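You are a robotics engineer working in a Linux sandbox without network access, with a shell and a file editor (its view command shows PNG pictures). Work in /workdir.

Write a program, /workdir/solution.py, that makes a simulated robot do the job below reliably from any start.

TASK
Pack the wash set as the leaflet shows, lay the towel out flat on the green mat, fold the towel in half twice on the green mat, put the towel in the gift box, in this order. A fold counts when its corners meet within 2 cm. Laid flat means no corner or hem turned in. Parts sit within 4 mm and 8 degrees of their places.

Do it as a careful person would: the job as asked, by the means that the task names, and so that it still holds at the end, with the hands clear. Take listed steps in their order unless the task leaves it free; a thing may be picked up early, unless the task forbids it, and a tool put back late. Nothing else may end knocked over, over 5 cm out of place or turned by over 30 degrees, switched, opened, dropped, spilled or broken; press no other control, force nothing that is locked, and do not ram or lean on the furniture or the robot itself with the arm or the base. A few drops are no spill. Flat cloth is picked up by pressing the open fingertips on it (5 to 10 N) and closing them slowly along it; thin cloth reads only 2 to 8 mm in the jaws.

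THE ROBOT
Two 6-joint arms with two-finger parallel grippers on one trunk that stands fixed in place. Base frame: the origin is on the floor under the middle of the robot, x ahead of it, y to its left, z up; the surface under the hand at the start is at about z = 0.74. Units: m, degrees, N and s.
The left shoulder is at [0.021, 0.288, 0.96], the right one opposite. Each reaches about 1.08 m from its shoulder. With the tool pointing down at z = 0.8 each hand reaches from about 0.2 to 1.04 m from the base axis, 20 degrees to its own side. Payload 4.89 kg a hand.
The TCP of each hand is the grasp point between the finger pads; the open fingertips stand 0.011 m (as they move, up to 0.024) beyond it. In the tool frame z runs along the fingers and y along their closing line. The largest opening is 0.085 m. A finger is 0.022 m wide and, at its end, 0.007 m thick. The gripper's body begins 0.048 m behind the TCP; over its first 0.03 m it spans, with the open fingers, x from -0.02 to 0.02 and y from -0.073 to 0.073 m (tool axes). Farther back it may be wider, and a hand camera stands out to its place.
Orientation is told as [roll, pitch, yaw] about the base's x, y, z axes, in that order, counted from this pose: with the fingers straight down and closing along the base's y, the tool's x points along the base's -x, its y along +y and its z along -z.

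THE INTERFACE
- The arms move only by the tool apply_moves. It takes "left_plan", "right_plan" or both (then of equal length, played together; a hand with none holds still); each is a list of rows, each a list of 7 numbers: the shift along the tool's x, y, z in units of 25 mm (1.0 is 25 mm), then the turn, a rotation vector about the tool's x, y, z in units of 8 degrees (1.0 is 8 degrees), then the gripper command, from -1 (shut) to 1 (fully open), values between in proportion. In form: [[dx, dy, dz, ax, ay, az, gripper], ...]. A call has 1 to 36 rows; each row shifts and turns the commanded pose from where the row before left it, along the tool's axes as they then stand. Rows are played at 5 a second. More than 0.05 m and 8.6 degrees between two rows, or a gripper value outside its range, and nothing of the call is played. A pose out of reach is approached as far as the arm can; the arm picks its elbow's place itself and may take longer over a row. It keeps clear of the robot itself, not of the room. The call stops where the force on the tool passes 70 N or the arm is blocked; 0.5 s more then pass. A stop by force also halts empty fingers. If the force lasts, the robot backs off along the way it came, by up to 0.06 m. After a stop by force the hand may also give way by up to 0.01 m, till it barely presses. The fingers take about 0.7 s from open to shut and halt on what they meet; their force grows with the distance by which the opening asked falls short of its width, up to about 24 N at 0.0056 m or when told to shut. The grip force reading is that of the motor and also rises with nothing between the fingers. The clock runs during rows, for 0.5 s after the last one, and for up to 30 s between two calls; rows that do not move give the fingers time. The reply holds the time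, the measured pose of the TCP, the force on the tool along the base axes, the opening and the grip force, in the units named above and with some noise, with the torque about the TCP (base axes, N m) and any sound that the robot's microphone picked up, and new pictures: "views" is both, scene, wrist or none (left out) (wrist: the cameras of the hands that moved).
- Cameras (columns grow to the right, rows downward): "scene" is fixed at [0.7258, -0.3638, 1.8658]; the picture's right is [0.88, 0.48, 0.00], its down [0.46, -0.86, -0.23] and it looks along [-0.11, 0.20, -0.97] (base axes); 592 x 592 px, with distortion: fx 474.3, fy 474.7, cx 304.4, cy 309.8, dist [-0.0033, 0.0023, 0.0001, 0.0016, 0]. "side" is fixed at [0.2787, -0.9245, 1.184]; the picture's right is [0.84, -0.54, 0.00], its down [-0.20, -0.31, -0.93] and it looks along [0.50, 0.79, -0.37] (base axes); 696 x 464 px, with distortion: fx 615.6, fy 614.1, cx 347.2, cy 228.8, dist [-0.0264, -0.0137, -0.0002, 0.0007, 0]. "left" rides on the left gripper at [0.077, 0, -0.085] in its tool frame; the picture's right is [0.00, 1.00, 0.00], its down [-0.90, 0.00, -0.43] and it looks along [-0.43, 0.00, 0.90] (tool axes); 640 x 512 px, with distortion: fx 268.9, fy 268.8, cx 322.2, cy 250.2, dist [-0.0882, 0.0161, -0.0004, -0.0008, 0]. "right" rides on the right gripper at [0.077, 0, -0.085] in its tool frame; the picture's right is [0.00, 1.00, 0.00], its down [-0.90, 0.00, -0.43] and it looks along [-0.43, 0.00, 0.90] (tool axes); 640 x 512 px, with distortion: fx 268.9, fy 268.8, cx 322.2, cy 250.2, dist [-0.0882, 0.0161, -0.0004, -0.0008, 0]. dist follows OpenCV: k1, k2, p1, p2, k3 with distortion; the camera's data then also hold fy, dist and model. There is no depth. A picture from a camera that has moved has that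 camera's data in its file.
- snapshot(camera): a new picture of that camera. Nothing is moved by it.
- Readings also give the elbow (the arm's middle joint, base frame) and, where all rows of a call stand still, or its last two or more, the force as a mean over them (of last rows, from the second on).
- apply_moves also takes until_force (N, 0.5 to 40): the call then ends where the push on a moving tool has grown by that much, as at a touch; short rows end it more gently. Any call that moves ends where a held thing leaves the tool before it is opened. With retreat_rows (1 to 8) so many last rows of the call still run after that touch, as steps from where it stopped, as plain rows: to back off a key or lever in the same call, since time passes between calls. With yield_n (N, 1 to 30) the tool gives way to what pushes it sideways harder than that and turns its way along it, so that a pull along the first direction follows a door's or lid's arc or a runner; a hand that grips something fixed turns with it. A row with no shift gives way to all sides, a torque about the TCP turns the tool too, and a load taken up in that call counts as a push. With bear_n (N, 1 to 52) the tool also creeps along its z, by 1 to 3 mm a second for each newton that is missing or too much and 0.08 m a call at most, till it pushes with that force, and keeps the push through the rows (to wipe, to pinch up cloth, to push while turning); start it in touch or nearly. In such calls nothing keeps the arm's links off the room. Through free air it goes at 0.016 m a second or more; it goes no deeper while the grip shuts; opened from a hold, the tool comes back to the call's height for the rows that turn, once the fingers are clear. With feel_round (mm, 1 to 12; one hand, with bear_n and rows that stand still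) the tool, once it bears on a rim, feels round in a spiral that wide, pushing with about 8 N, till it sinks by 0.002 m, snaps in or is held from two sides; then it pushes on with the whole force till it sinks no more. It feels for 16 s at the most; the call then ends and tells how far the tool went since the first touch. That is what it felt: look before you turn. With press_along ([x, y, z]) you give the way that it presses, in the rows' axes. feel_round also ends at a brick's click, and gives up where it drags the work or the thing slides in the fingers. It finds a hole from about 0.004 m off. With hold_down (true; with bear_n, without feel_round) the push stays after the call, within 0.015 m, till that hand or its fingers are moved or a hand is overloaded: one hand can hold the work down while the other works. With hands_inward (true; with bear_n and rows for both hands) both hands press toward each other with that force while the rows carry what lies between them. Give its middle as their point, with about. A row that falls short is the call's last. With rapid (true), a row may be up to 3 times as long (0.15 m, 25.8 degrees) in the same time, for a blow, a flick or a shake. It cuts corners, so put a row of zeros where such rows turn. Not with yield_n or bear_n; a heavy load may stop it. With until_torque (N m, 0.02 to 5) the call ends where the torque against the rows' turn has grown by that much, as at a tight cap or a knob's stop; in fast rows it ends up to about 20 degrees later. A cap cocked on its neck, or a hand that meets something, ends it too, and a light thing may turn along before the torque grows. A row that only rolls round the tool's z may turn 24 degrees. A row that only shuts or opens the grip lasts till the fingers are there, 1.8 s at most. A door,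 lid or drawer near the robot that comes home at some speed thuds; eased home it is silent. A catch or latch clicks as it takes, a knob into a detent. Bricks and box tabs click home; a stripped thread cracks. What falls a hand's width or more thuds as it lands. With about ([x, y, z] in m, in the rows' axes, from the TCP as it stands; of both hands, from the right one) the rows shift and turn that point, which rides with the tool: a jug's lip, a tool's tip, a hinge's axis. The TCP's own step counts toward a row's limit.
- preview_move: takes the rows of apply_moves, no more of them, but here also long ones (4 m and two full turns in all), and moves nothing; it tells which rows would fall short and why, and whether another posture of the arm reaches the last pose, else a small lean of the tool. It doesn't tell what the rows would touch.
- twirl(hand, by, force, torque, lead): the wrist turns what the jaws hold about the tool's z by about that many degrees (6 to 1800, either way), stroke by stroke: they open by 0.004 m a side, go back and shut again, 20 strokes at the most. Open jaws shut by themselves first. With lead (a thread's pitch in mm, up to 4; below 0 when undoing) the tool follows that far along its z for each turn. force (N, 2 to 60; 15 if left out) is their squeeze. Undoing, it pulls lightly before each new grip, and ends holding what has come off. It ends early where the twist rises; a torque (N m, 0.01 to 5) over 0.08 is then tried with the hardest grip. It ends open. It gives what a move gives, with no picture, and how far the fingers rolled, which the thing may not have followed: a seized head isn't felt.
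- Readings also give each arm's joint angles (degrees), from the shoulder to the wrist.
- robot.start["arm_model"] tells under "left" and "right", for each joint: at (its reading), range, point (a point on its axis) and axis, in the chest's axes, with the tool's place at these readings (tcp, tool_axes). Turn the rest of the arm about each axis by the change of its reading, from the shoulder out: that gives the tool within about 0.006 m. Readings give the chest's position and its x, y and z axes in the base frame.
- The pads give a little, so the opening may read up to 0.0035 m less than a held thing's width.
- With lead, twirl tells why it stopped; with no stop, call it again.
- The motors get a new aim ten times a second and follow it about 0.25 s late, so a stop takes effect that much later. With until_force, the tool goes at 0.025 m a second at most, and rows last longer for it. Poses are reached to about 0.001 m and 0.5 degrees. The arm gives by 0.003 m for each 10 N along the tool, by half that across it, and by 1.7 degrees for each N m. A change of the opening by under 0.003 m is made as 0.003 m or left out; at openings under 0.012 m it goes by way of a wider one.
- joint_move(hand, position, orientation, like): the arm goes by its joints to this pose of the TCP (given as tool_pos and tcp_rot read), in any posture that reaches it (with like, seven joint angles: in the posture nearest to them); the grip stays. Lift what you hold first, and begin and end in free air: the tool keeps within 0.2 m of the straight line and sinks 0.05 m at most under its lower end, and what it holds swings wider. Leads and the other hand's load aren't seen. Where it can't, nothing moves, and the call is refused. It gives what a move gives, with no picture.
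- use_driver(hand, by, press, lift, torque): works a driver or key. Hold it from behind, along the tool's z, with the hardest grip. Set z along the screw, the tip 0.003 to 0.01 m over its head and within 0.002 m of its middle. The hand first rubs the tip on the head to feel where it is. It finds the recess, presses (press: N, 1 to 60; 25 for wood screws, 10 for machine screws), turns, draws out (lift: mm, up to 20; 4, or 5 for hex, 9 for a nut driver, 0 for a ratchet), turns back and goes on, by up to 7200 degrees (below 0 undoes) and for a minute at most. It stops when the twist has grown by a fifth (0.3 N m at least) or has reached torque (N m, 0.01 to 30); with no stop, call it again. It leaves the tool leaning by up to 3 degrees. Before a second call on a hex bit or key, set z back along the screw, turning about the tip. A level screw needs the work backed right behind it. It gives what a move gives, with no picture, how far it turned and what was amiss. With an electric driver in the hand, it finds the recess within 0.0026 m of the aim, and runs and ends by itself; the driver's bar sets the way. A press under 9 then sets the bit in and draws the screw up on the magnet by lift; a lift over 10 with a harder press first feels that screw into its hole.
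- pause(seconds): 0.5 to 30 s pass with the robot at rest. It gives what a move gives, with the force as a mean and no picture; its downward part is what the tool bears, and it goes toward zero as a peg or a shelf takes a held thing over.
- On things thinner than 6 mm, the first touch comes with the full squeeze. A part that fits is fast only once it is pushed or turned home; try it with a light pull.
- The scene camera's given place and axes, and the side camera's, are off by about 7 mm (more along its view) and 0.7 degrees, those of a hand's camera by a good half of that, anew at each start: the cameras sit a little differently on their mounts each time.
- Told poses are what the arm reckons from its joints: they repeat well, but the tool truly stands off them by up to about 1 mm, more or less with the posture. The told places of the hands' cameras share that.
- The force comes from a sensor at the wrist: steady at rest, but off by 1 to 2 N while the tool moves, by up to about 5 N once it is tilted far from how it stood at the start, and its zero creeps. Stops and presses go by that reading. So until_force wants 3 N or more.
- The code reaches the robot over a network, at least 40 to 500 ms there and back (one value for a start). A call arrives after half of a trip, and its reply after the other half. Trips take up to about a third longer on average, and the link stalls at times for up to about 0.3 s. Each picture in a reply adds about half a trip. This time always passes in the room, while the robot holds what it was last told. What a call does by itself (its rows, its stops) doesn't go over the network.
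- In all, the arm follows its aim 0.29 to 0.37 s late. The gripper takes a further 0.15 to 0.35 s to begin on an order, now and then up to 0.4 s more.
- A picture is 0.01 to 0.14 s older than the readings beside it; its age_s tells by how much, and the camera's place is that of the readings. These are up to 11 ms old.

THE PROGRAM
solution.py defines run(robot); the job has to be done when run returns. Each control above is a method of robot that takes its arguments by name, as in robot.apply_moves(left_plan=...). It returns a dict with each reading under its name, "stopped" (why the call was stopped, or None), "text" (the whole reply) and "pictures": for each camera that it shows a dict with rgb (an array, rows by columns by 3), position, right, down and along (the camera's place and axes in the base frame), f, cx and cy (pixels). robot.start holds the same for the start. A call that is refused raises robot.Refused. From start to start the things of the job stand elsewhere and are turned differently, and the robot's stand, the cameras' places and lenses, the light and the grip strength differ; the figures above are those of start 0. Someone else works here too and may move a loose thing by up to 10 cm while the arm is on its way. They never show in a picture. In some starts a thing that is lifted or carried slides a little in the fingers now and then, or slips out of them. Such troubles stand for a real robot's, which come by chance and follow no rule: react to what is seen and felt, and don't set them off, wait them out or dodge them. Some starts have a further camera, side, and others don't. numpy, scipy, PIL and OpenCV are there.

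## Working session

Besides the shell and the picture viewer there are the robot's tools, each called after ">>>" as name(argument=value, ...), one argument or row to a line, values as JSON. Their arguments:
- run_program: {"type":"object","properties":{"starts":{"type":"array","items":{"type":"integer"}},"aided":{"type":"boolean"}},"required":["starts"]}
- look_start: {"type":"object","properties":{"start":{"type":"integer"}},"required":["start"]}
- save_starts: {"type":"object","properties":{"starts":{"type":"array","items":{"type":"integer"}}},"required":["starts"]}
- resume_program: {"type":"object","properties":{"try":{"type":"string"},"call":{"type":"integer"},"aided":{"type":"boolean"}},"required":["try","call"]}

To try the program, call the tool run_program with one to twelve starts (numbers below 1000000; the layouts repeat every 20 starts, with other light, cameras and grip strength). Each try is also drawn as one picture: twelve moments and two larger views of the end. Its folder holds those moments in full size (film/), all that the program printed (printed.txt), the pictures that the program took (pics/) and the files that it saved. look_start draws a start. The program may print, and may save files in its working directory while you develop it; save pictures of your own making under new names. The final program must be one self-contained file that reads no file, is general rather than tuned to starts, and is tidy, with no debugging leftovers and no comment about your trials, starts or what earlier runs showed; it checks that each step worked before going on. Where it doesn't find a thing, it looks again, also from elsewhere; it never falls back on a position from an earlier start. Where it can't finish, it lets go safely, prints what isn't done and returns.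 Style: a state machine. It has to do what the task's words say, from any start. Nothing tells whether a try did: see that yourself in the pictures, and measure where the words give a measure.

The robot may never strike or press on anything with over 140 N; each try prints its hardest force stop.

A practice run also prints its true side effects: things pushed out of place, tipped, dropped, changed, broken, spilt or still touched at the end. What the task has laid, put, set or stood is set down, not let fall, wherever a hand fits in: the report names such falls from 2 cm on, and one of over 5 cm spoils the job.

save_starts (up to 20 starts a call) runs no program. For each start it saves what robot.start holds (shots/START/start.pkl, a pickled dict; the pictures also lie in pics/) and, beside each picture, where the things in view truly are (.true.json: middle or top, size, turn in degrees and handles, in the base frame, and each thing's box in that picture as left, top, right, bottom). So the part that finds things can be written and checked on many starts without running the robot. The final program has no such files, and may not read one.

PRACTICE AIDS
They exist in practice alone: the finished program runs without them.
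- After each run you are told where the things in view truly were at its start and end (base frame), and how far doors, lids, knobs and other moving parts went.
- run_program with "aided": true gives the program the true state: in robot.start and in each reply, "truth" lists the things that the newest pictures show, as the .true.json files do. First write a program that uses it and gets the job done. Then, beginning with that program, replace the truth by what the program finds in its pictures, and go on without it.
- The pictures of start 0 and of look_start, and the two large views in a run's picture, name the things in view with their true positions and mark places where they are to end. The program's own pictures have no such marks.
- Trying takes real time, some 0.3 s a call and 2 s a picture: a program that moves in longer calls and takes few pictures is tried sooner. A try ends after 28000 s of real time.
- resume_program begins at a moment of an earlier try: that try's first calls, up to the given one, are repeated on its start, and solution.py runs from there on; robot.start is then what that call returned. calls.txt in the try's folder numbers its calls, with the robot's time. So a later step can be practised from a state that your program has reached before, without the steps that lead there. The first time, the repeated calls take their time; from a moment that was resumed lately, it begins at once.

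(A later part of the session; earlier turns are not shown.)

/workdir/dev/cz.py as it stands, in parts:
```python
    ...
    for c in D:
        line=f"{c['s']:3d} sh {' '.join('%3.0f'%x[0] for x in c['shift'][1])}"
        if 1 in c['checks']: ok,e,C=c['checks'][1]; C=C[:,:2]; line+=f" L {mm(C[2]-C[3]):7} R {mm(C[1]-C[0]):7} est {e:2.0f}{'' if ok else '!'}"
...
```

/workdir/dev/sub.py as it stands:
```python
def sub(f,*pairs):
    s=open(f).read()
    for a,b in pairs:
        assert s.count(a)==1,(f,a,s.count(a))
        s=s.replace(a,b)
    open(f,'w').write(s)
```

>>> run_program(
  starts=[105,107,108,109,110,111,113,114,115,116,117,126],
  aided=true,
)

```text
start 105: the program ran to its end; ended at 685 s after 302 calls; force stops 0; side effects: none; picture: runs/027_start105/film.png
truly, at the start (base frame, m): tooth mug middle [0.623, -0.402, 0.785], turned -177.0 degrees; shampoo bottle middle [0.664, -0.189, 0.786], turned 11.0 degrees; shower gel bottle middle [0.745, -0.547, 0.786], turned -156.0 degrees; toothpaste tube middle [0.706, -0.131, 0.793], turned -45.0 degrees; travel toothbrush middle [0.686, -0.241, 0.797], turned -74.0 degrees; guest soap middle [0.661, -0.316, 0.773], turned -68.0 degrees; floss pack middle [0.713, -0.413, 0.769], turned -167.0 degrees; towel middle [0.786, 0.403, 0.759], its own corners [[0.785, 0.491, 0.744], [0.837, 0.38, 0.742], [0.737, 0.278, 0.745], [0.708, 0.461, 0.744]], 36% lying open; green mat top [0.82, 0.105, 0.742], turned -90.0 degrees; gift box top [0.875, -0.218, 0.744], turned -90.0 degrees
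truly, at the end (base frame, m): tooth mug middle [0.943, -0.357, 0.789], turned 143.0 degrees; shampoo bottle middle [0.944, -0.422, 0.79], turned 41.0 degrees; shower gel bottle middle [0.867, -0.425, 0.79], turned -156.0 degrees; toothpaste tube middle [0.867, -0.341, 0.797], turned -89.0 degrees; travel toothbrush middle [0.867, -0.382, 0.801], turned -90.0 degrees; guest soap middle [0.801, -0.356, 0.777], turned -90.0 degrees; floss pack middle [0.8, -0.419, 0.773], turned -90.0 degrees; towel middle [0.869, -0.218, 0.757], its own corners [[0.805, -0.285, 0.769], [0.788, -0.277, 0.759], [0.788, -0.279, 0.753], [0.795, -0.285, 0.749]], 26% lying open; green mat top [0.82, 0.105, 0.742], turned -90.0 degrees; gift box top [0.875, -0.218, 0.744], turned -90.0 degrees
drag*2 spread*3 fold_first*2 draw_near*2 check_fold*4 fold_second*2 slide_out*2 check_overhang*2 take_packet*2 lay_packet*2 check_packet*2

start 107: the program ran to its end; ended at 2124 s after 752 calls; force stops 0; side effects: none; picture: runs/027_start107/film.png
truly, at the start (base frame, m): tooth mug middle [0.616, -0.329, 0.785], turned 85.0 degrees; shampoo bottle middle [0.601, -0.022, 0.786], turned 101.0 degrees; shower gel bottle middle [0.685, -0.39, 0.786], turned 63.0 degrees; toothpaste tube middle [0.624, -0.189, 0.793], turned -125.0 degrees; travel toothbrush middle [0.586, -0.135, 0.797], turned -113.0 degrees; guest soap middle [0.644, -0.086, 0.773], turned 86.0 degrees; floss pack middle [0.654, -0.023, 0.769], turned -61.0 degrees; towel middle [0.784, 0.523, 0.758], its own corners [[0.739, 0.604, 0.745], [0.835, 0.525, 0.742], [0.785, 0.388, 0.745], [0.68, 0.556, 0.743]], 36% lying open; green mat top [0.77, 0.205, 0.742], turned -90.0 degrees; gift box top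 [0.825, -0.118, 0.744], turned -90.0 degrees; gift box middle [0.825, -0.18, 0.76], turned -90.0 degrees
truly, at the end (base frame, m): tooth mug middle [0.893, -0.258, 0.789], turned 45.0 degrees; shampoo bottle middle [0.893, -0.322, 0.79], turned 101.0 degrees; shower gel bottle middle [0.817, -0.324, 0.79], turned 63.0 degrees; toothpaste tube middle [0.817, -0.241, 0.797], turned 92.0 degrees; travel toothbrush middle [0.816, -0.282, 0.801], turned -90.0 degrees; guest soap middle [0.751, -0.256, 0.777], turned 90.0 degrees; floss pack middle [0.75, -0.319, 0.773], turned -90.0 degrees; towel middle [0.826, -0.115, 0.757], its own corners [[0.761, -0.184, 0.769], [0.746, -0.172, 0.763], [0.745, -0.179, 0.754], [0.752, -0.186, 0.751]], 27% lying open; green mat top [0.77, 0.205, 0.742], turned -90.0 degrees; gift box top [0.825, -0.118, 0.744], turned -90.0 degrees
drag*17 spread*24 fold_first*5 draw_near*5 check_fold*10 fold_second*5 slide_out*3 check_overhang*3 take_packet*3 lay_packet*3 check_packet*3 unfold*8

start 108: the program ran to its end; ended at 842 s after 361 calls; force stops 0; side effects: none; picture: runs/027_start108/film.png
truly, at the start (base frame, m): tooth mug middle [0.761, -0.538, 0.785], turned 99.0 degrees; shampoo bottle middle [0.741, -0.417, 0.786], turned 61.0 degrees; shower gel bottle middle [0.675, -0.169, 0.786], turned 28.0 degrees; toothpaste tube middle [0.758, -0.309, 0.793], turned -45.0 degrees; travel toothbrush middle [0.738, -0.358, 0.797], turned -80.0 degrees; guest soap middle [0.754, -0.189, 0.773], turned -118.0 degrees; floss pack middle [0.688, -0.269, 0.769], turned -97.0 degrees; towel middle [0.915, 0.367, 0.757], its own corners [[0.931, 0.455, 0.743], [0.957, 0.333, 0.743], [0.829, 0.259, 0.743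], [0.856, 0.445, 0.744]], 37% lying open; green mat top [0.87, 0.055, 0.742], turned -90.0 degrees; gift box top [0.925, -0.268, 0.744], turned -90.0 degrees; gift box middle [0.925, -0.33, 0.76], turned -90.0 degrees
truly, at the end (base frame, m): tooth mug middle [0.992, -0.409, 0.789], turned 129.0 degrees; shampoo bottle middle [0.992, -0.473, 0.79], turned 26.0 degrees; shower gel bottle middle [0.916, -0.474, 0.79], turned 28.0 degrees; toothpaste tube middle [0.916, -0.392, 0.797], turned -91.0 degrees; travel toothbrush middle [0.916, -0.432, 0.801], turned -89.0 degrees; guest soap middle [0.851, -0.406, 0.777], turned -90.0 degrees; floss pack middle [0.851, -0.469, 0.773], turned -90.0 degrees; towel middle [0.923, -0.265, 0.757], its own corners [[0.853, -0.332, 0.747], [0.859, -0.339, 0.764], [0.843, -0.326, 0.76], [0.852, -0.33, 0.752]], 26% lying open; green mat top [0.87, 0.055, 0.742], turned -90.0 degrees; gift box top [0.925, -0.268, 0.744], turned -90.0 degrees
drag*7 spread*4 fold_first*2 draw_near*2 check_fold*4 fold_second*2 slide_out*2 check_overhang*2 take_packet*2 lay_packet*2 check_packet*2 unfold*2

start 109: the program ran to its end; ended at 2123 s after 772 calls; force stops 0; side effects: none; picture: runs/027_start109/film.png
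truly, at the start (base frame, m): tooth mug middle [0.651, -0.5, 0.785], turned -124.0 degrees; shampoo bottle middle [0.614, -0.181, 0.786], turned -1.0 degrees; shower gel bottle middle [0.65, -0.424, 0.786], turned 74.0 degrees; toothpaste tube middle [0.636, -0.259, 0.793], turned 7.0 degrees; travel toothbrush middle [0.664, -0.344, 0.797], turned -105.0 degrees; guest soap middle [0.612, -0.316, 0.773], turned -79.0 degrees; floss pack middle [0.563, -0.175, 0.769], turned 88.0 degrees; towel middle [0.742, 0.357, 0.757], its own corners [[0.73, 0.445, 0.744], [0.798, 0.341, 0.743], [0.687, 0.219, 0.745], [0.655, 0.413, 0.743]], 37% lying open; green mat top [0.77, 0.055, 0.742], turned -90.0 degrees; gift box top [0.825, -0.268, 0.744], turned -90.0 degrees; gift box middle [0.825, -0.33, 0.76], turned -90.0 degrees
truly, at the end (base frame, m): tooth mug middle [0.893, -0.409, 0.789], turned -164.0 degrees; shampoo bottle middle [0.893, -0.471, 0.79], turned -1.0 degrees; shower gel bottle middle [0.817, -0.474, 0.79], turned 74.0 degrees; toothpaste tube middle [0.817, -0.391, 0.797], turned -90.0 degrees; travel toothbrush middle [0.816, -0.432, 0.801], turned -89.0 degrees; guest soap middle [0.751, -0.407, 0.777], turned -90.0 degrees; floss pack middle [0.751, -0.469, 0.773], turned 91.0 degrees; towel middle [0.824, -0.266, 0.756], its own corners [[0.746, -0.329, 0.761], [0.76, -0.335, 0.767], [0.751, -0.335, 0.747], [0.744, -0.326, 0.749]], 27% lying open; green mat top [0.77, 0.055, 0.742], turned -90.0 degrees; gift box top [0.825, -0.268, 0.744], turned -90.0 degrees
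drag*16 spread*26 fold_first*6 draw_near*6 check_fold*11 fold_second*5 slide_out*2 check_overhang*2 take_packet*2 lay_packet*2 check_packet*2 unfold*8

start 110: the program ran to its end; ended at 1747 s after 627 calls; force stops 0; side effects: none; picture: runs/027_start110/film.png
truly, at the start (base frame, m): tooth mug middle [0.539, -0.594, 0.785], turned -151.0 degrees; shampoo bottle middle [0.568, -0.229, 0.786], turned -111.0 degrees; shower gel bottle middle [0.515, -0.516, 0.786], turned 114.0 degrees; toothpaste tube middle [0.565, -0.458, 0.793], turned 6.0 degrees; travel toothbrush middle [0.572, -0.418, 0.797], turned -90.0 degrees; guest soap middle [0.495, -0.367, 0.773], turned 89.0 degrees; floss pack middle [0.551, -0.332, 0.769], turned -15.0 degrees; towel middle [0.699, 0.331, 0.757], its own corners [[0.663, 0.415, 0.744], [0.757, 0.329, 0.742], [0.693, 0.193, 0.745], [0.588, 0.366, 0.744]], 37% lying open; green mat top [0.67, 0.005, 0.742], turned -90.0 degrees; gift box top [0.725, -0.318, 0.744], turned -90.0 degrees; gift box middle [0.725, -0.38, 0.76], turned -90.0 degrees
truly, at the end (base frame, m): tooth mug middle [0.793, -0.458, 0.789], turned 168.0 degrees; shampoo bottle middle [0.793, -0.522, 0.79], turned -111.0 degrees; shower gel bottle middle [0.717, -0.524, 0.79], turned 114.0 degrees; toothpaste tube middle [0.718, -0.441, 0.797], turned 90.0 degrees; travel toothbrush middle [0.718, -0.482, 0.801], turned -90.0 degrees; guest soap middle [0.651, -0.456, 0.777], turned 90.0 degrees; floss pack middle [0.65, -0.519, 0.773], turned -90.0 degrees; towel middle [0.721, -0.317, 0.756], its own corners [[0.656, -0.38, 0.769], [0.655, -0.388, 0.747], [0.646, -0.387, 0.752], [0.645, -0.384, 0.758]], 25% lying open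; green mat top [0.67, 0.005, 0.742], turned -90.0 degrees; gift box top [0.725, -0.318, 0.744], turned -90.0 degrees
drag*16 spread*17 fold_first*5 draw_near*4 check_fold*8 fold_second*4 slide_out*2 check_overhang*2 take_packet*2 lay_packet*2 check_packet*2 unfold*7

start 111: the program ran to its end; ended at 1946 s after 650 calls; force stops 0; side effects: none; picture: runs/027_start111/film.png
truly, at the start (base frame, m): tooth mug middle [0.809, -0.554, 0.785], turned -83.0 degrees; shampoo bottle middle [0.721, -0.149, 0.787], turned 100.0 degrees; shower gel bottle middle [0.716, -0.397, 0.786], turned -8.0 degrees; toothpaste tube middle [0.692, -0.474, 0.793], turned -76.0 degrees; travel toothbrush middle [0.767, -0.403, 0.797], turned -77.0 degrees; guest soap middle [0.749, -0.299, 0.773], turned 10.0 degrees; floss pack middle [0.694, -0.217, 0.769], turned -75.0 degrees; towel middle [0.841, 0.357, 0.758], its own corners [[0.846, 0.446, 0.744], [0.891, 0.331, 0.743], [0.768, 0.228, 0.745], [0.768, 0.422, 0.744]], 37% lying open; green mat top [0.87, 0.055, 0.742], turned -90.0 degrees; gift box top [0.925, -0.268, 0.744], turned -90.0 degrees; gift box middle [0.925, -0.33, 0.76], turned -90.0 degrees
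truly, at the end (base frame, m): tooth mug middle [0.992, -0.409, 0.789], turned -53.0 degrees; shampoo bottle middle [0.993, -0.472, 0.79], turned 99.0 degrees; shower gel bottle middle [0.917, -0.474, 0.79], turned 2.0 degrees; toothpaste tube middle [0.917, -0.391, 0.797], turned -90.0 degrees; travel toothbrush middle [0.917, -0.432, 0.801], turned -90.0 degrees; guest soap middle [0.851, -0.406, 0.777], turned 90.0 degrees; floss pack middle [0.851, -0.469, 0.773], turned -90.0 degrees; towel middle [0.929, -0.268, 0.757], its own corners [[0.867, -0.338, 0.767], [0.85, -0.335, 0.759], [0.853, -0.34, 0.75], [0.854, -0.322, 0.747]], 27% lying open; green mat top [0.87, 0.055, 0.742], turned -90.0 degrees; gift box top [0.925, -0.268, 0.744], turned -90.0 degrees
drag*15 spread*13 fold_first*6 draw_near*6 check_fold*11 fold_second*5 unfold*8 slide_out*2 check_overhang*2 take_packet*2 lay_packet*2 check_packet*2

start 113: the program ran to its end; ended at 751 s after 293 calls; force stops 0; side effects: none; picture: runs/027_start113/film.png
truly, at the start (base frame, m): tooth mug middle [0.645, -0.449, 0.785], turned 163.0 degrees; shampoo bottle middle [0.639, -0.366, 0.786], turned 60.0 degrees; shower gel bottle middle [0.657, -0.193, 0.786], turned 41.0 degrees; toothpaste tube middle [0.593, -0.114, 0.793], turned -73.0 degrees; travel toothbrush middle [0.686, -0.305, 0.797], turned -102.0 degrees; guest soap middle [0.591, -0.187, 0.773], turned -156.0 degrees; floss pack middle [0.597, -0.279, 0.769], turned 142.0 degrees; towel middle [0.709, 0.383, 0.757], its own corners [[0.68, 0.471, 0.745], [0.767, 0.373, 0.743], [0.686, 0.24, 0.745], [0.612, 0.422, 0.744]], 38% lying open; green mat top [0.77, 0.105, 0.742], turned -90.0 degrees; gift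 box top [0.825, -0.218, 0.744], turned -90.0 degrees; gift box middle [0.825, -0.28, 0.76], turned -90.0 degrees; leaflet middle [1.085, -0.203, 0.873], turned -98.0 degrees
truly, at the end (base frame, m): tooth mug middle [0.893, -0.358, 0.789], turned 123.0 degrees; shampoo bottle middle [0.894, -0.422, 0.79], turned 0.0 degrees; shower gel bottle middle [0.818, -0.424, 0.79], turned 44.0 degrees; toothpaste tube middle [0.818, -0.34, 0.797], turned 90.0 degrees; travel toothbrush middle [0.817, -0.382, 0.801], turned -90.0 degrees; guest soap middle [0.751, -0.357, 0.777], turned -90.0 degrees; floss pack middle [0.751, -0.419, 0.773], turned 90.0 degrees; towel middle [0.825, -0.215, 0.757], its own corners [[0.754, -0.288, 0.763], [0.763, -0.282, 0.747], [0.759, -0.285, 0.753], [0.74, -0.28, 0.751]], 27% lying open; green mat top [0.77, 0.105, 0.742], turned -90.0 degrees; gift box top [0.825, -0.218, 0.744], turned -90.0 degrees
spread*3 fold_first*2 draw_near*2 check_fold*4 fold_second*2 slide_out*2 check_overhang*2 take_packet*2 lay_packet*2 check_packet*2

start 114: the program ran to its end; ended at 2600 s after 812 calls; force stops 0; side effects: none; picture: runs/027_start114/film.png
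truly, at the start (base frame, m): tooth mug middle [0.695, -0.58, 0.785], turned 9.0 degrees; shampoo bottle middle [0.675, -0.471, 0.786], turned 70.0 degrees; shower gel bottle middle [0.656, -0.202, 0.786], turned -176.0 degrees; toothpaste tube middle [0.711, -0.295, 0.793], turned 126.0 degrees; travel toothbrush middle [0.735, -0.412, 0.797], turned -74.0 degrees; guest soap middle [0.688, -0.361, 0.773], turned 112.0 degrees; floss pack middle [0.66, -0.262, 0.769], turned -84.0 degrees; towel middle [0.852, 0.293, 0.758], its own corners [[0.854, 0.384, 0.744], [0.904, 0.27, 0.743], [0.782, 0.161, 0.745], [0.776, 0.355, 0.743]], 38% lying open; green mat top [0.82, 0.005, 0.742], turned -90.0 degrees; gift box top [0.875, -0.318, 0.744], turned -90.0 degrees; gift box middle [0.875, -0.38, 0.76], turned -90.0 degrees
truly, at the end (base frame, m): tooth mug middle [0.943, -0.458, 0.789], turned -32.0 degrees; shampoo bottle middle [0.944, -0.523, 0.79], turned 70.0 degrees; shower gel bottle middle [0.868, -0.524, 0.79], turned -176.0 degrees; toothpaste tube middle [0.868, -0.441, 0.797], turned 90.0 degrees; travel toothbrush middle [0.867, -0.483, 0.801], turned -90.0 degrees; guest soap middle [0.801, -0.456, 0.777], turned 90.0 degrees; floss pack middle [0.801, -0.519, 0.773], turned -90.0 degrees; towel middle [0.856, 0.051, 0.748], its own corners [[0.796, 0.239, 0.75], [0.923, 0.131, 0.745], [0.946, -0.134, 0.748], [0.672, -0.027, 0.748]], 84% lying open; green mat top [0.82, 0.005, 0.742], turned -90.0 degrees; gift box top [0.875, -0.318, 0.744], turned -90.0 degrees
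Stopped: could not lay the towel flat. Not done: lay the towel flat, fold the towel twice, put the towel in the gift box.
drag*24 spread*42 fold_first*2 draw_near*2 check_fold*4 fold_second*2 slide_out*2 check_overhang*2 take_packet*2 lay_packet*2 check_packet*2 unfold*7

start 115: the program ran to its end; ended at 1654 s after 626 calls; force stops 0; side effects: none; picture: runs/027_start115/film.png
truly, at the start (base frame, m): tooth mug middle [0.767, -0.582, 0.785], turned -18.0 degrees; shampoo bottle middle [0.766, -0.211, 0.786], turned -46.0 degrees; shower gel bottle middle [0.693, -0.42, 0.786], turned 70.0 degrees; toothpaste tube middle [0.703, -0.264, 0.793], turned -3.0 degrees; travel toothbrush middle [0.76, -0.379, 0.797], turned -88.0 degrees; guest soap middle [0.757, -0.309, 0.773], turned -76.0 degrees; floss pack middle [0.704, -0.185, 0.769], turned -93.0 degrees; towel middle [0.806, 0.359, 0.758], its own corners [[0.779, 0.446, 0.745], [0.858, 0.348, 0.742], [0.777, 0.223, 0.745], [0.713, 0.405, 0.743]], 36% lying open; green mat top [0.87, 0.055, 0.742], turned -90.0 degrees; gift box top [0.925, -0.268, 0.744], turned -90.0 degrees; gift box middle [0.925, -0.33, 0.76], turned -90.0 degrees
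truly, at the end (base frame, m): tooth mug middle [0.993, -0.408, 0.789], turned 12.0 degrees; shampoo bottle middle [0.992, -0.472, 0.79], turned -45.0 degrees; shower gel bottle middle [0.917, -0.474, 0.79], turned 70.0 degrees; toothpaste tube middle [0.917, -0.39, 0.797], turned -90.0 degrees; travel toothbrush middle [0.916, -0.432, 0.801], turned -90.0 degrees; guest soap middle [0.851, -0.406, 0.777], turned -90.0 degrees; floss pack middle [0.85, -0.469, 0.773], turned -90.0 degrees; towel middle [0.92, -0.265, 0.757], its own corners [[0.854, -0.337, 0.748], [0.852, -0.337, 0.754], [0.844, -0.333, 0.758], [0.85, -0.328, 0.77]], 26% lying open; green mat top [0.87, 0.055, 0.742], turned -90.0 degrees; gift box top [0.925, -0.268, 0.744], turned -90.0 degrees
drag*9 spread*16 fold_first*6 draw_near*7 check_fold*10 fold_second*4 slide_out*2 check_overhang*2 take_packet*2 lay_packet*2 check_packet*2 unfold*6

start 116: the program ran to its end; ended at 812 s after 324 calls; force stops 0; side effects: none; picture: runs/027_start116/film.png
truly, at the start (base frame, m): tooth mug middle [0.55, -0.498, 0.785], turned 36.0 degrees; shampoo bottle middle [0.576, -0.127, 0.786], turned -149.0 degrees; shower gel bottle middle [0.547, -0.401, 0.786], turned 29.0 degrees; toothpaste tube middle [0.545, -0.267, 0.793], turned 180.0 degrees; travel toothbrush middle [0.485, -0.279, 0.797], turned -78.0 degrees; guest soap middle [0.511, -0.139, 0.773], turned 179.0 degrees; floss pack middle [0.537, -0.203, 0.769], turned 75.0 degrees; towel middle [0.685, 0.378, 0.758], its own corners [[0.651, 0.461, 0.745], [0.74, 0.37, 0.742], [0.677, 0.244, 0.745], [0.591, 0.413, 0.743]], 36% lying open; green mat top [0.67, 0.105, 0.742], turned -90.0 degrees; gift box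 top [0.725, -0.218, 0.744], turned -90.0 degrees; gift box middle [0.725, -0.28, 0.76], turned -90.0 degrees; leaflet middle [1.003, -0.257, 0.873], turned -103.0 degrees
truly, at the end (base frame, m): tooth mug middle [0.793, -0.358, 0.789], turned -4.0 degrees; shampoo bottle middle [0.793, -0.423, 0.79], turned -149.0 degrees; shower gel bottle middle [0.717, -0.424, 0.79], turned 29.0 degrees; toothpaste tube middle [0.717, -0.341, 0.797], turned 91.0 degrees; travel toothbrush middle [0.717, -0.382, 0.801], turned -89.0 degrees; guest soap middle [0.65, -0.356, 0.777], turned -90.0 degrees; floss pack middle [0.65, -0.419, 0.773], turned 90.0 degrees; towel middle [0.723, -0.218, 0.756], its own corners [[0.662, -0.288, 0.767], [0.653, -0.286, 0.747], [0.648, -0.287, 0.754], [0.647, -0.288, 0.759]], 26% lying open; green mat top [0.67, 0.105, 0.742], turned -90.0 degrees; gift box top [0.725, -0.218, 0.744], turned -90.0 degrees
drag*4 spread*4 fold_first*2 draw_near*2 check_fold*4 fold_second*2 slide_out*2 check_overhang*2 take_packet*2 lay_packet*2 check_packet*2

start 117: the program ran to its end; ended at 1451 s after 573 calls; force stops 0; side effects: none; picture: runs/027_start117/film.png
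truly, at the start (base frame, m): tooth mug middle [0.711, -0.363, 0.785], turned -103.0 degrees; shampoo bottle middle [0.606, -0.044, 0.786], turned 89.0 degrees; shower gel bottle middle [0.65, -0.266, 0.786], turned -64.0 degrees; toothpaste tube middle [0.708, -0.048, 0.793], turned -15.0 degrees; travel toothbrush middle [0.729, -0.119, 0.797], turned -94.0 degrees; guest soap middle [0.645, -0.14, 0.773], turned -131.0 degrees; floss pack middle [0.712, -0.174, 0.769], turned -56.0 degrees; towel middle [0.831, 0.468, 0.757], its own corners [[0.787, 0.55, 0.745], [0.888, 0.472, 0.742], [0.821, 0.318, 0.745], [0.72, 0.495, 0.744]], 39% lying open; green mat top [0.82, 0.205, 0.742], turned -90.0 degrees; gift box top [0.875, -0.118, 0.744], turned -90.0 degrees; gift box middle [0.875, -0.18, 0.76], turned -90.0 degrees
truly, at the end (base frame, m): tooth mug middle [0.943, -0.258, 0.789], turned -143.0 degrees; shampoo bottle middle [0.943, -0.322, 0.79], turned 89.0 degrees; shower gel bottle middle [0.867, -0.324, 0.79], turned -64.0 degrees; toothpaste tube middle [0.867, -0.24, 0.797], turned -90.0 degrees; travel toothbrush middle [0.867, -0.282, 0.801], turned -90.0 degrees; guest soap middle [0.801, -0.257, 0.777], turned -90.0 degrees; floss pack middle [0.801, -0.319, 0.773], turned -90.0 degrees; towel middle [0.873, -0.12, 0.757], its own corners [[0.803, -0.191, 0.759], [0.795, -0.185, 0.752], [0.808, -0.192, 0.747], [0.81, -0.194, 0.764]], 27% lying open; green mat top [0.82, 0.205, 0.742], turned -90.0 degrees; gift box top [0.875, -0.118, 0.744], turned -90.0 degrees
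drag*9 spread*14 fold_first*4 draw_near*4 check_fold*8 fold_second*4 slide_out*3 check_overhang*3 take_packet*3 lay_packet*3 check_packet*3 unfold*4

start 126: the program ran to its end; ended at 1383 s after 484 calls; force stops 0; side effects: none; picture: runs/027_start126/film.png
truly, at the start (base frame, m): tooth mug middle [0.733, -0.352, 0.785], turned -85.0 degrees; shampoo bottle middle [0.695, -0.163, 0.786], turned 81.0 degrees; shower gel bottle middle [0.674, -0.274, 0.786], turned -60.0 degrees; toothpaste tube middle [0.71, -0.028, 0.793], turned 147.0 degrees; travel toothbrush middle [0.778, -0.254, 0.797], turned -75.0 degrees; guest soap middle [0.717, -0.218, 0.773], turned 161.0 degrees; floss pack middle [0.769, -0.111, 0.769], turned 48.0 degrees; towel middle [0.81, 0.483, 0.758], its own corners [[0.809, 0.573, 0.744], [0.863, 0.461, 0.743], [0.746, 0.35, 0.745], [0.732, 0.545, 0.744]], 37% lying open; green mat top [0.87, 0.205, 0.742], turned -90.0 degrees; gift box top [0.925, -0.118, 0.744], turned -90.0 degrees; gift box middle [0.925, -0.18, 0.76], turned -90.0 degrees
truly, at the end (base frame, m): tooth mug middle [0.993, -0.259, 0.789], turned -45.0 degrees; shampoo bottle middle [0.993, -0.322, 0.79], turned 121.0 degrees; shower gel bottle middle [0.918, -0.324, 0.79], turned -62.0 degrees; toothpaste tube middle [0.917, -0.242, 0.797], turned 91.0 degrees; travel toothbrush middle [0.917, -0.282, 0.801], turned -90.0 degrees; guest soap middle [0.851, -0.257, 0.777], turned 90.0 degrees; floss pack middle [0.85, -0.319, 0.773], turned 90.0 degrees; towel middle [0.922, -0.114, 0.756], its own corners [[0.848, -0.182, 0.764], [0.863, -0.182, 0.771], [0.857, -0.188, 0.748], [0.847, -0.184, 0.753]], 26% lying open; green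 mat top [0.87, 0.205, 0.742], turned -90.0 degrees; gift box top [0.925, -0.118, 0.744], turned -90.0 degrees
drag*12 spread*11 fold_first*3 draw_near*3 check_fold*6 fold_second*3 slide_out*2 check_overhang*2 take_packet*2 lay_packet*2 check_packet*2 unfold*4
```

```bash
cd /workdir/dev; python3 cz.py 027
```

```text
Traceback (most recent call last):
  File "/workdir/dev/cz.py", line 27, in <module>
    if 2 in c['checks']: ok,e,C=c['checks'][2]; line+=f" |sh {c['shift'][2][-1][0]:3.0f} F2 {mm(C[1:,:2]-C[0,:2])} ={spread(C):.0f} est {e:.0f}{'' if ok else '!'}"
                                                              ~~~~~~~~~~~~~^^^^
IndexError: list index out of range
```

```bash
cd /workdir/dev; python3 - <<'E'
from sub import sub
sub('cz.py',("|sh {c['shift'][2][-1][0]:3.0f} F2","|F2"),(""" sh {' '.join('%3.0f'%x[0] for x in c['shift'][1])}""",""))
E
python3 cz.py 027
```

```text
105 L 4,-12   R -5,-5   est 14 |F2 -3,-5 6,-10 2,-8 =12 est 6 |box -3,-13 7,-12 6,-8 =14 est 4
105 L -2,-8   R -6,-6   est 10 |F2 -7,-5 -11,-9 -4,7 =17 est 17 |box -6,-7 -8,-7 0,10 =19 est 18
107 L -8,-5   R -8,-2   est 13 |F2 -8,-2 -8,-2 2,9 =15 est 15 |box -7,-8 -8,-9 3,5 =18 est 18
107 L -11,-8  R -9,-3   est 15 |F2 -9,-3 -16,-6 -1,7 =20 est 21!
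107 L -11,-7  R -10,1   est 14 |F2 -10,1 -7,0 4,11 =17 est 17 |box -9,-6 -9,-7 5,9 =21 est 20!
107 L -12,-5  R -7,-2   est 14 |F2 -6,-3 -18,-10 -2,4 =21 est 21!
107 L -8,-8   R -6,-4   est 13 |F2 -6,-4 -14,-4 -2,8 =17 est 17 |box -7,-7 -14,-6 -2,9 =19 est 19
108 L -1,-10  R -4,3    est 11 |F2 -3,2 -2,0 1,5 =6 est 6 |box -1,-1 -1,-3 6,10 =15 est 14
108 L -8,-3   R -1,0    est 11 |F2 -1,1 -7,-11 4,2 =17 est 17 |box -2,-1 -6,-10 7,6 =21 est 3
109 L -1,-4   R -6,-2   est  8 |F2 -6,-2 -4,-2 0,7 =11 est 10 |box -7,-6 -4,-6 1,5 =14 est 12
109 L -5,-7   R -11,-3  est 13 |F2 -10,-3 -3,1 5,13 =22 est 22!
109 L 16,-12  R 9,-7    est 20!
109 L -6,-7   R -5,0    est 10 |F2 -6,3 -9,-5 2,13 =21 est 22!
109 L -69,-78 R 16,-5   est  2 |F2 15,-8 -49,62 17,11 =95 est 42!
109 L 2,-7    R -6,-2   est  9 |F2 -7,-3 -3,-1 -2,8 =12 est 11 |box -9,-7 -6,-5 0,9 =18 est 3
110 L 12,-9   R 0,-2    est 16 |F2 0,-2 -4,-8 -11,1 =11 est 12 |box 2,-7 0,-10 -2,2 =12 est 13
110
110 L 11,-6   R 8,-3    est 15 |F2 10,-4 4,-11 -2,7 =19 est 22!
110 L 3,-7    R 7,-1    est 10 |F2 8,-2 3,-7 4,10 =17 est 20!
110 L 6,-13   R -4,-5   est 15 |F2 -2,-5 -8,-7 -14,4 =15 est 15 |box -1,-9 -4,-10 -8,1 =12 est 12
111 L -6,-10  R -7,0    est 14 |F2 -8,1 -2,5 3,14 =17 est 18!
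111 L 3,-6    R 6,0     est  7 |F2 6,1 4,-8 3,9 =17 est 43!
111 L -7,-8   R -19,-3  est 21!
111 L -10,-7  R -6,-1   est 13 |F2 -2,3 -14,-6 0,14 =24 est 23!
111 L -4,-8   R -14,-7  est 17 |F2 -12,-6 -12,-2 -7,8 =15 est 16 |box -10,-7 -8,-4 0,8 =18 est 16
111 L 3,-6    R 17,0    est  9 |F2 17,0 11,-7 12,9 =17 est 16 |box 18,-1 13,-4 16,13 =21 est 18
113 L -10,-8  R -9,-1   est 15 |F2 -10,-2 -9,-3 0,3 =11 est 12 |box -9,-4 -10,-6 4,7 =19 est 18
113 L 0,-9    R 2,-1    est  9 |F2 2,-1 -3,-21 4,-6 =21 est 17 |box 3,-4 -2,-23 6,-9 =23 est 17
114 L 6,-9    R -1,-4   est 12 |F2 0,-5 -1,-9 -8,0 =11 est 12 |box 3,-6 1,-9 0,3 =12 est 14
114 L -7,-3   R -1,1    est  9 |F2 0,1 -1,-7 6,7 =16 est 16 |box 1,-3 -1,-8 10,8 =19 est 19!
115 L 5,-14   R -6,-8   est 16 |F2 -5,-8 -9,-12 -16,-7 =17 est 12 |box -3,-15 -4,-14 -7,-8 =15 est 8
115 L -14,-7  R 0,0     est 19!
115 L -5,-6   R -1,-1   est 10 |F2 0,-1 -4,-5 4,11 =18 est 18!
115 L -12,-6  R -2,-3   est 16 |F2 -3,-3 -15,-8 1,7 =22 est 22!
115 L 3,-14   R -16,-7  est 18!
115 L 6,-11   R -8,-8   est 13 |F2 -6,-8 -10,-14 -17,-7 =18 est 18 |box 0,-2 -4,-10 -9,-4 =11 est 11
116 L 2,-9    R -5,-1   est 11 |F2 -5,-1 3,5 2,11 =14 est 14 |box -6,-6 3,1 4,8 =17 est 17
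116 L 6,-11   R -1,-5   est 12 |F2 0,-4 -4,-11 -3,5 =16 est 17 |box 1,-5 2,-6 2,9 =15 est 15
117 L 0,-11   R -11,-6  est 13 |F2 -11,-7 1,-9 1,-5 =13 est 3 |box -11,-12 2,-9 5,-3 =18 est 20!
117 L 4,-6    R -1,-4   est 10 |F2 -2,-5 -2,-9 -7,4 =14 est 14 |box -1,-9 1,-9 0,3 =12 est 12
117 L -2,-8   R -6,-6   est 10 |F2 -4,-4 -6,-7 1,9 =17 est 18!
117 L 0,-9    R -5,-7   est 10 |F2 -6,-6 -1,-2 -1,4 =11 est 11 |box -7,-13 -1,-5 2,2 =17 est 17
126 L -5,-10  R -1,1    est 12 |F2 -1,1 -6,0 0,10 =12 est 11 |box -1,-4 -6,-5 2,8 =15 est 15
126 L 10,-8   R 9,-3    est 14 |F2 11,-2 9,-5 1,11 =18 est 20!
126 L 8,-8    R -6,-5   est 12 |F2 -4,-5 -8,-4 -13,6 =14 est 15 |box -4,-10 -6,-9 -6,6 =16 est 17
```

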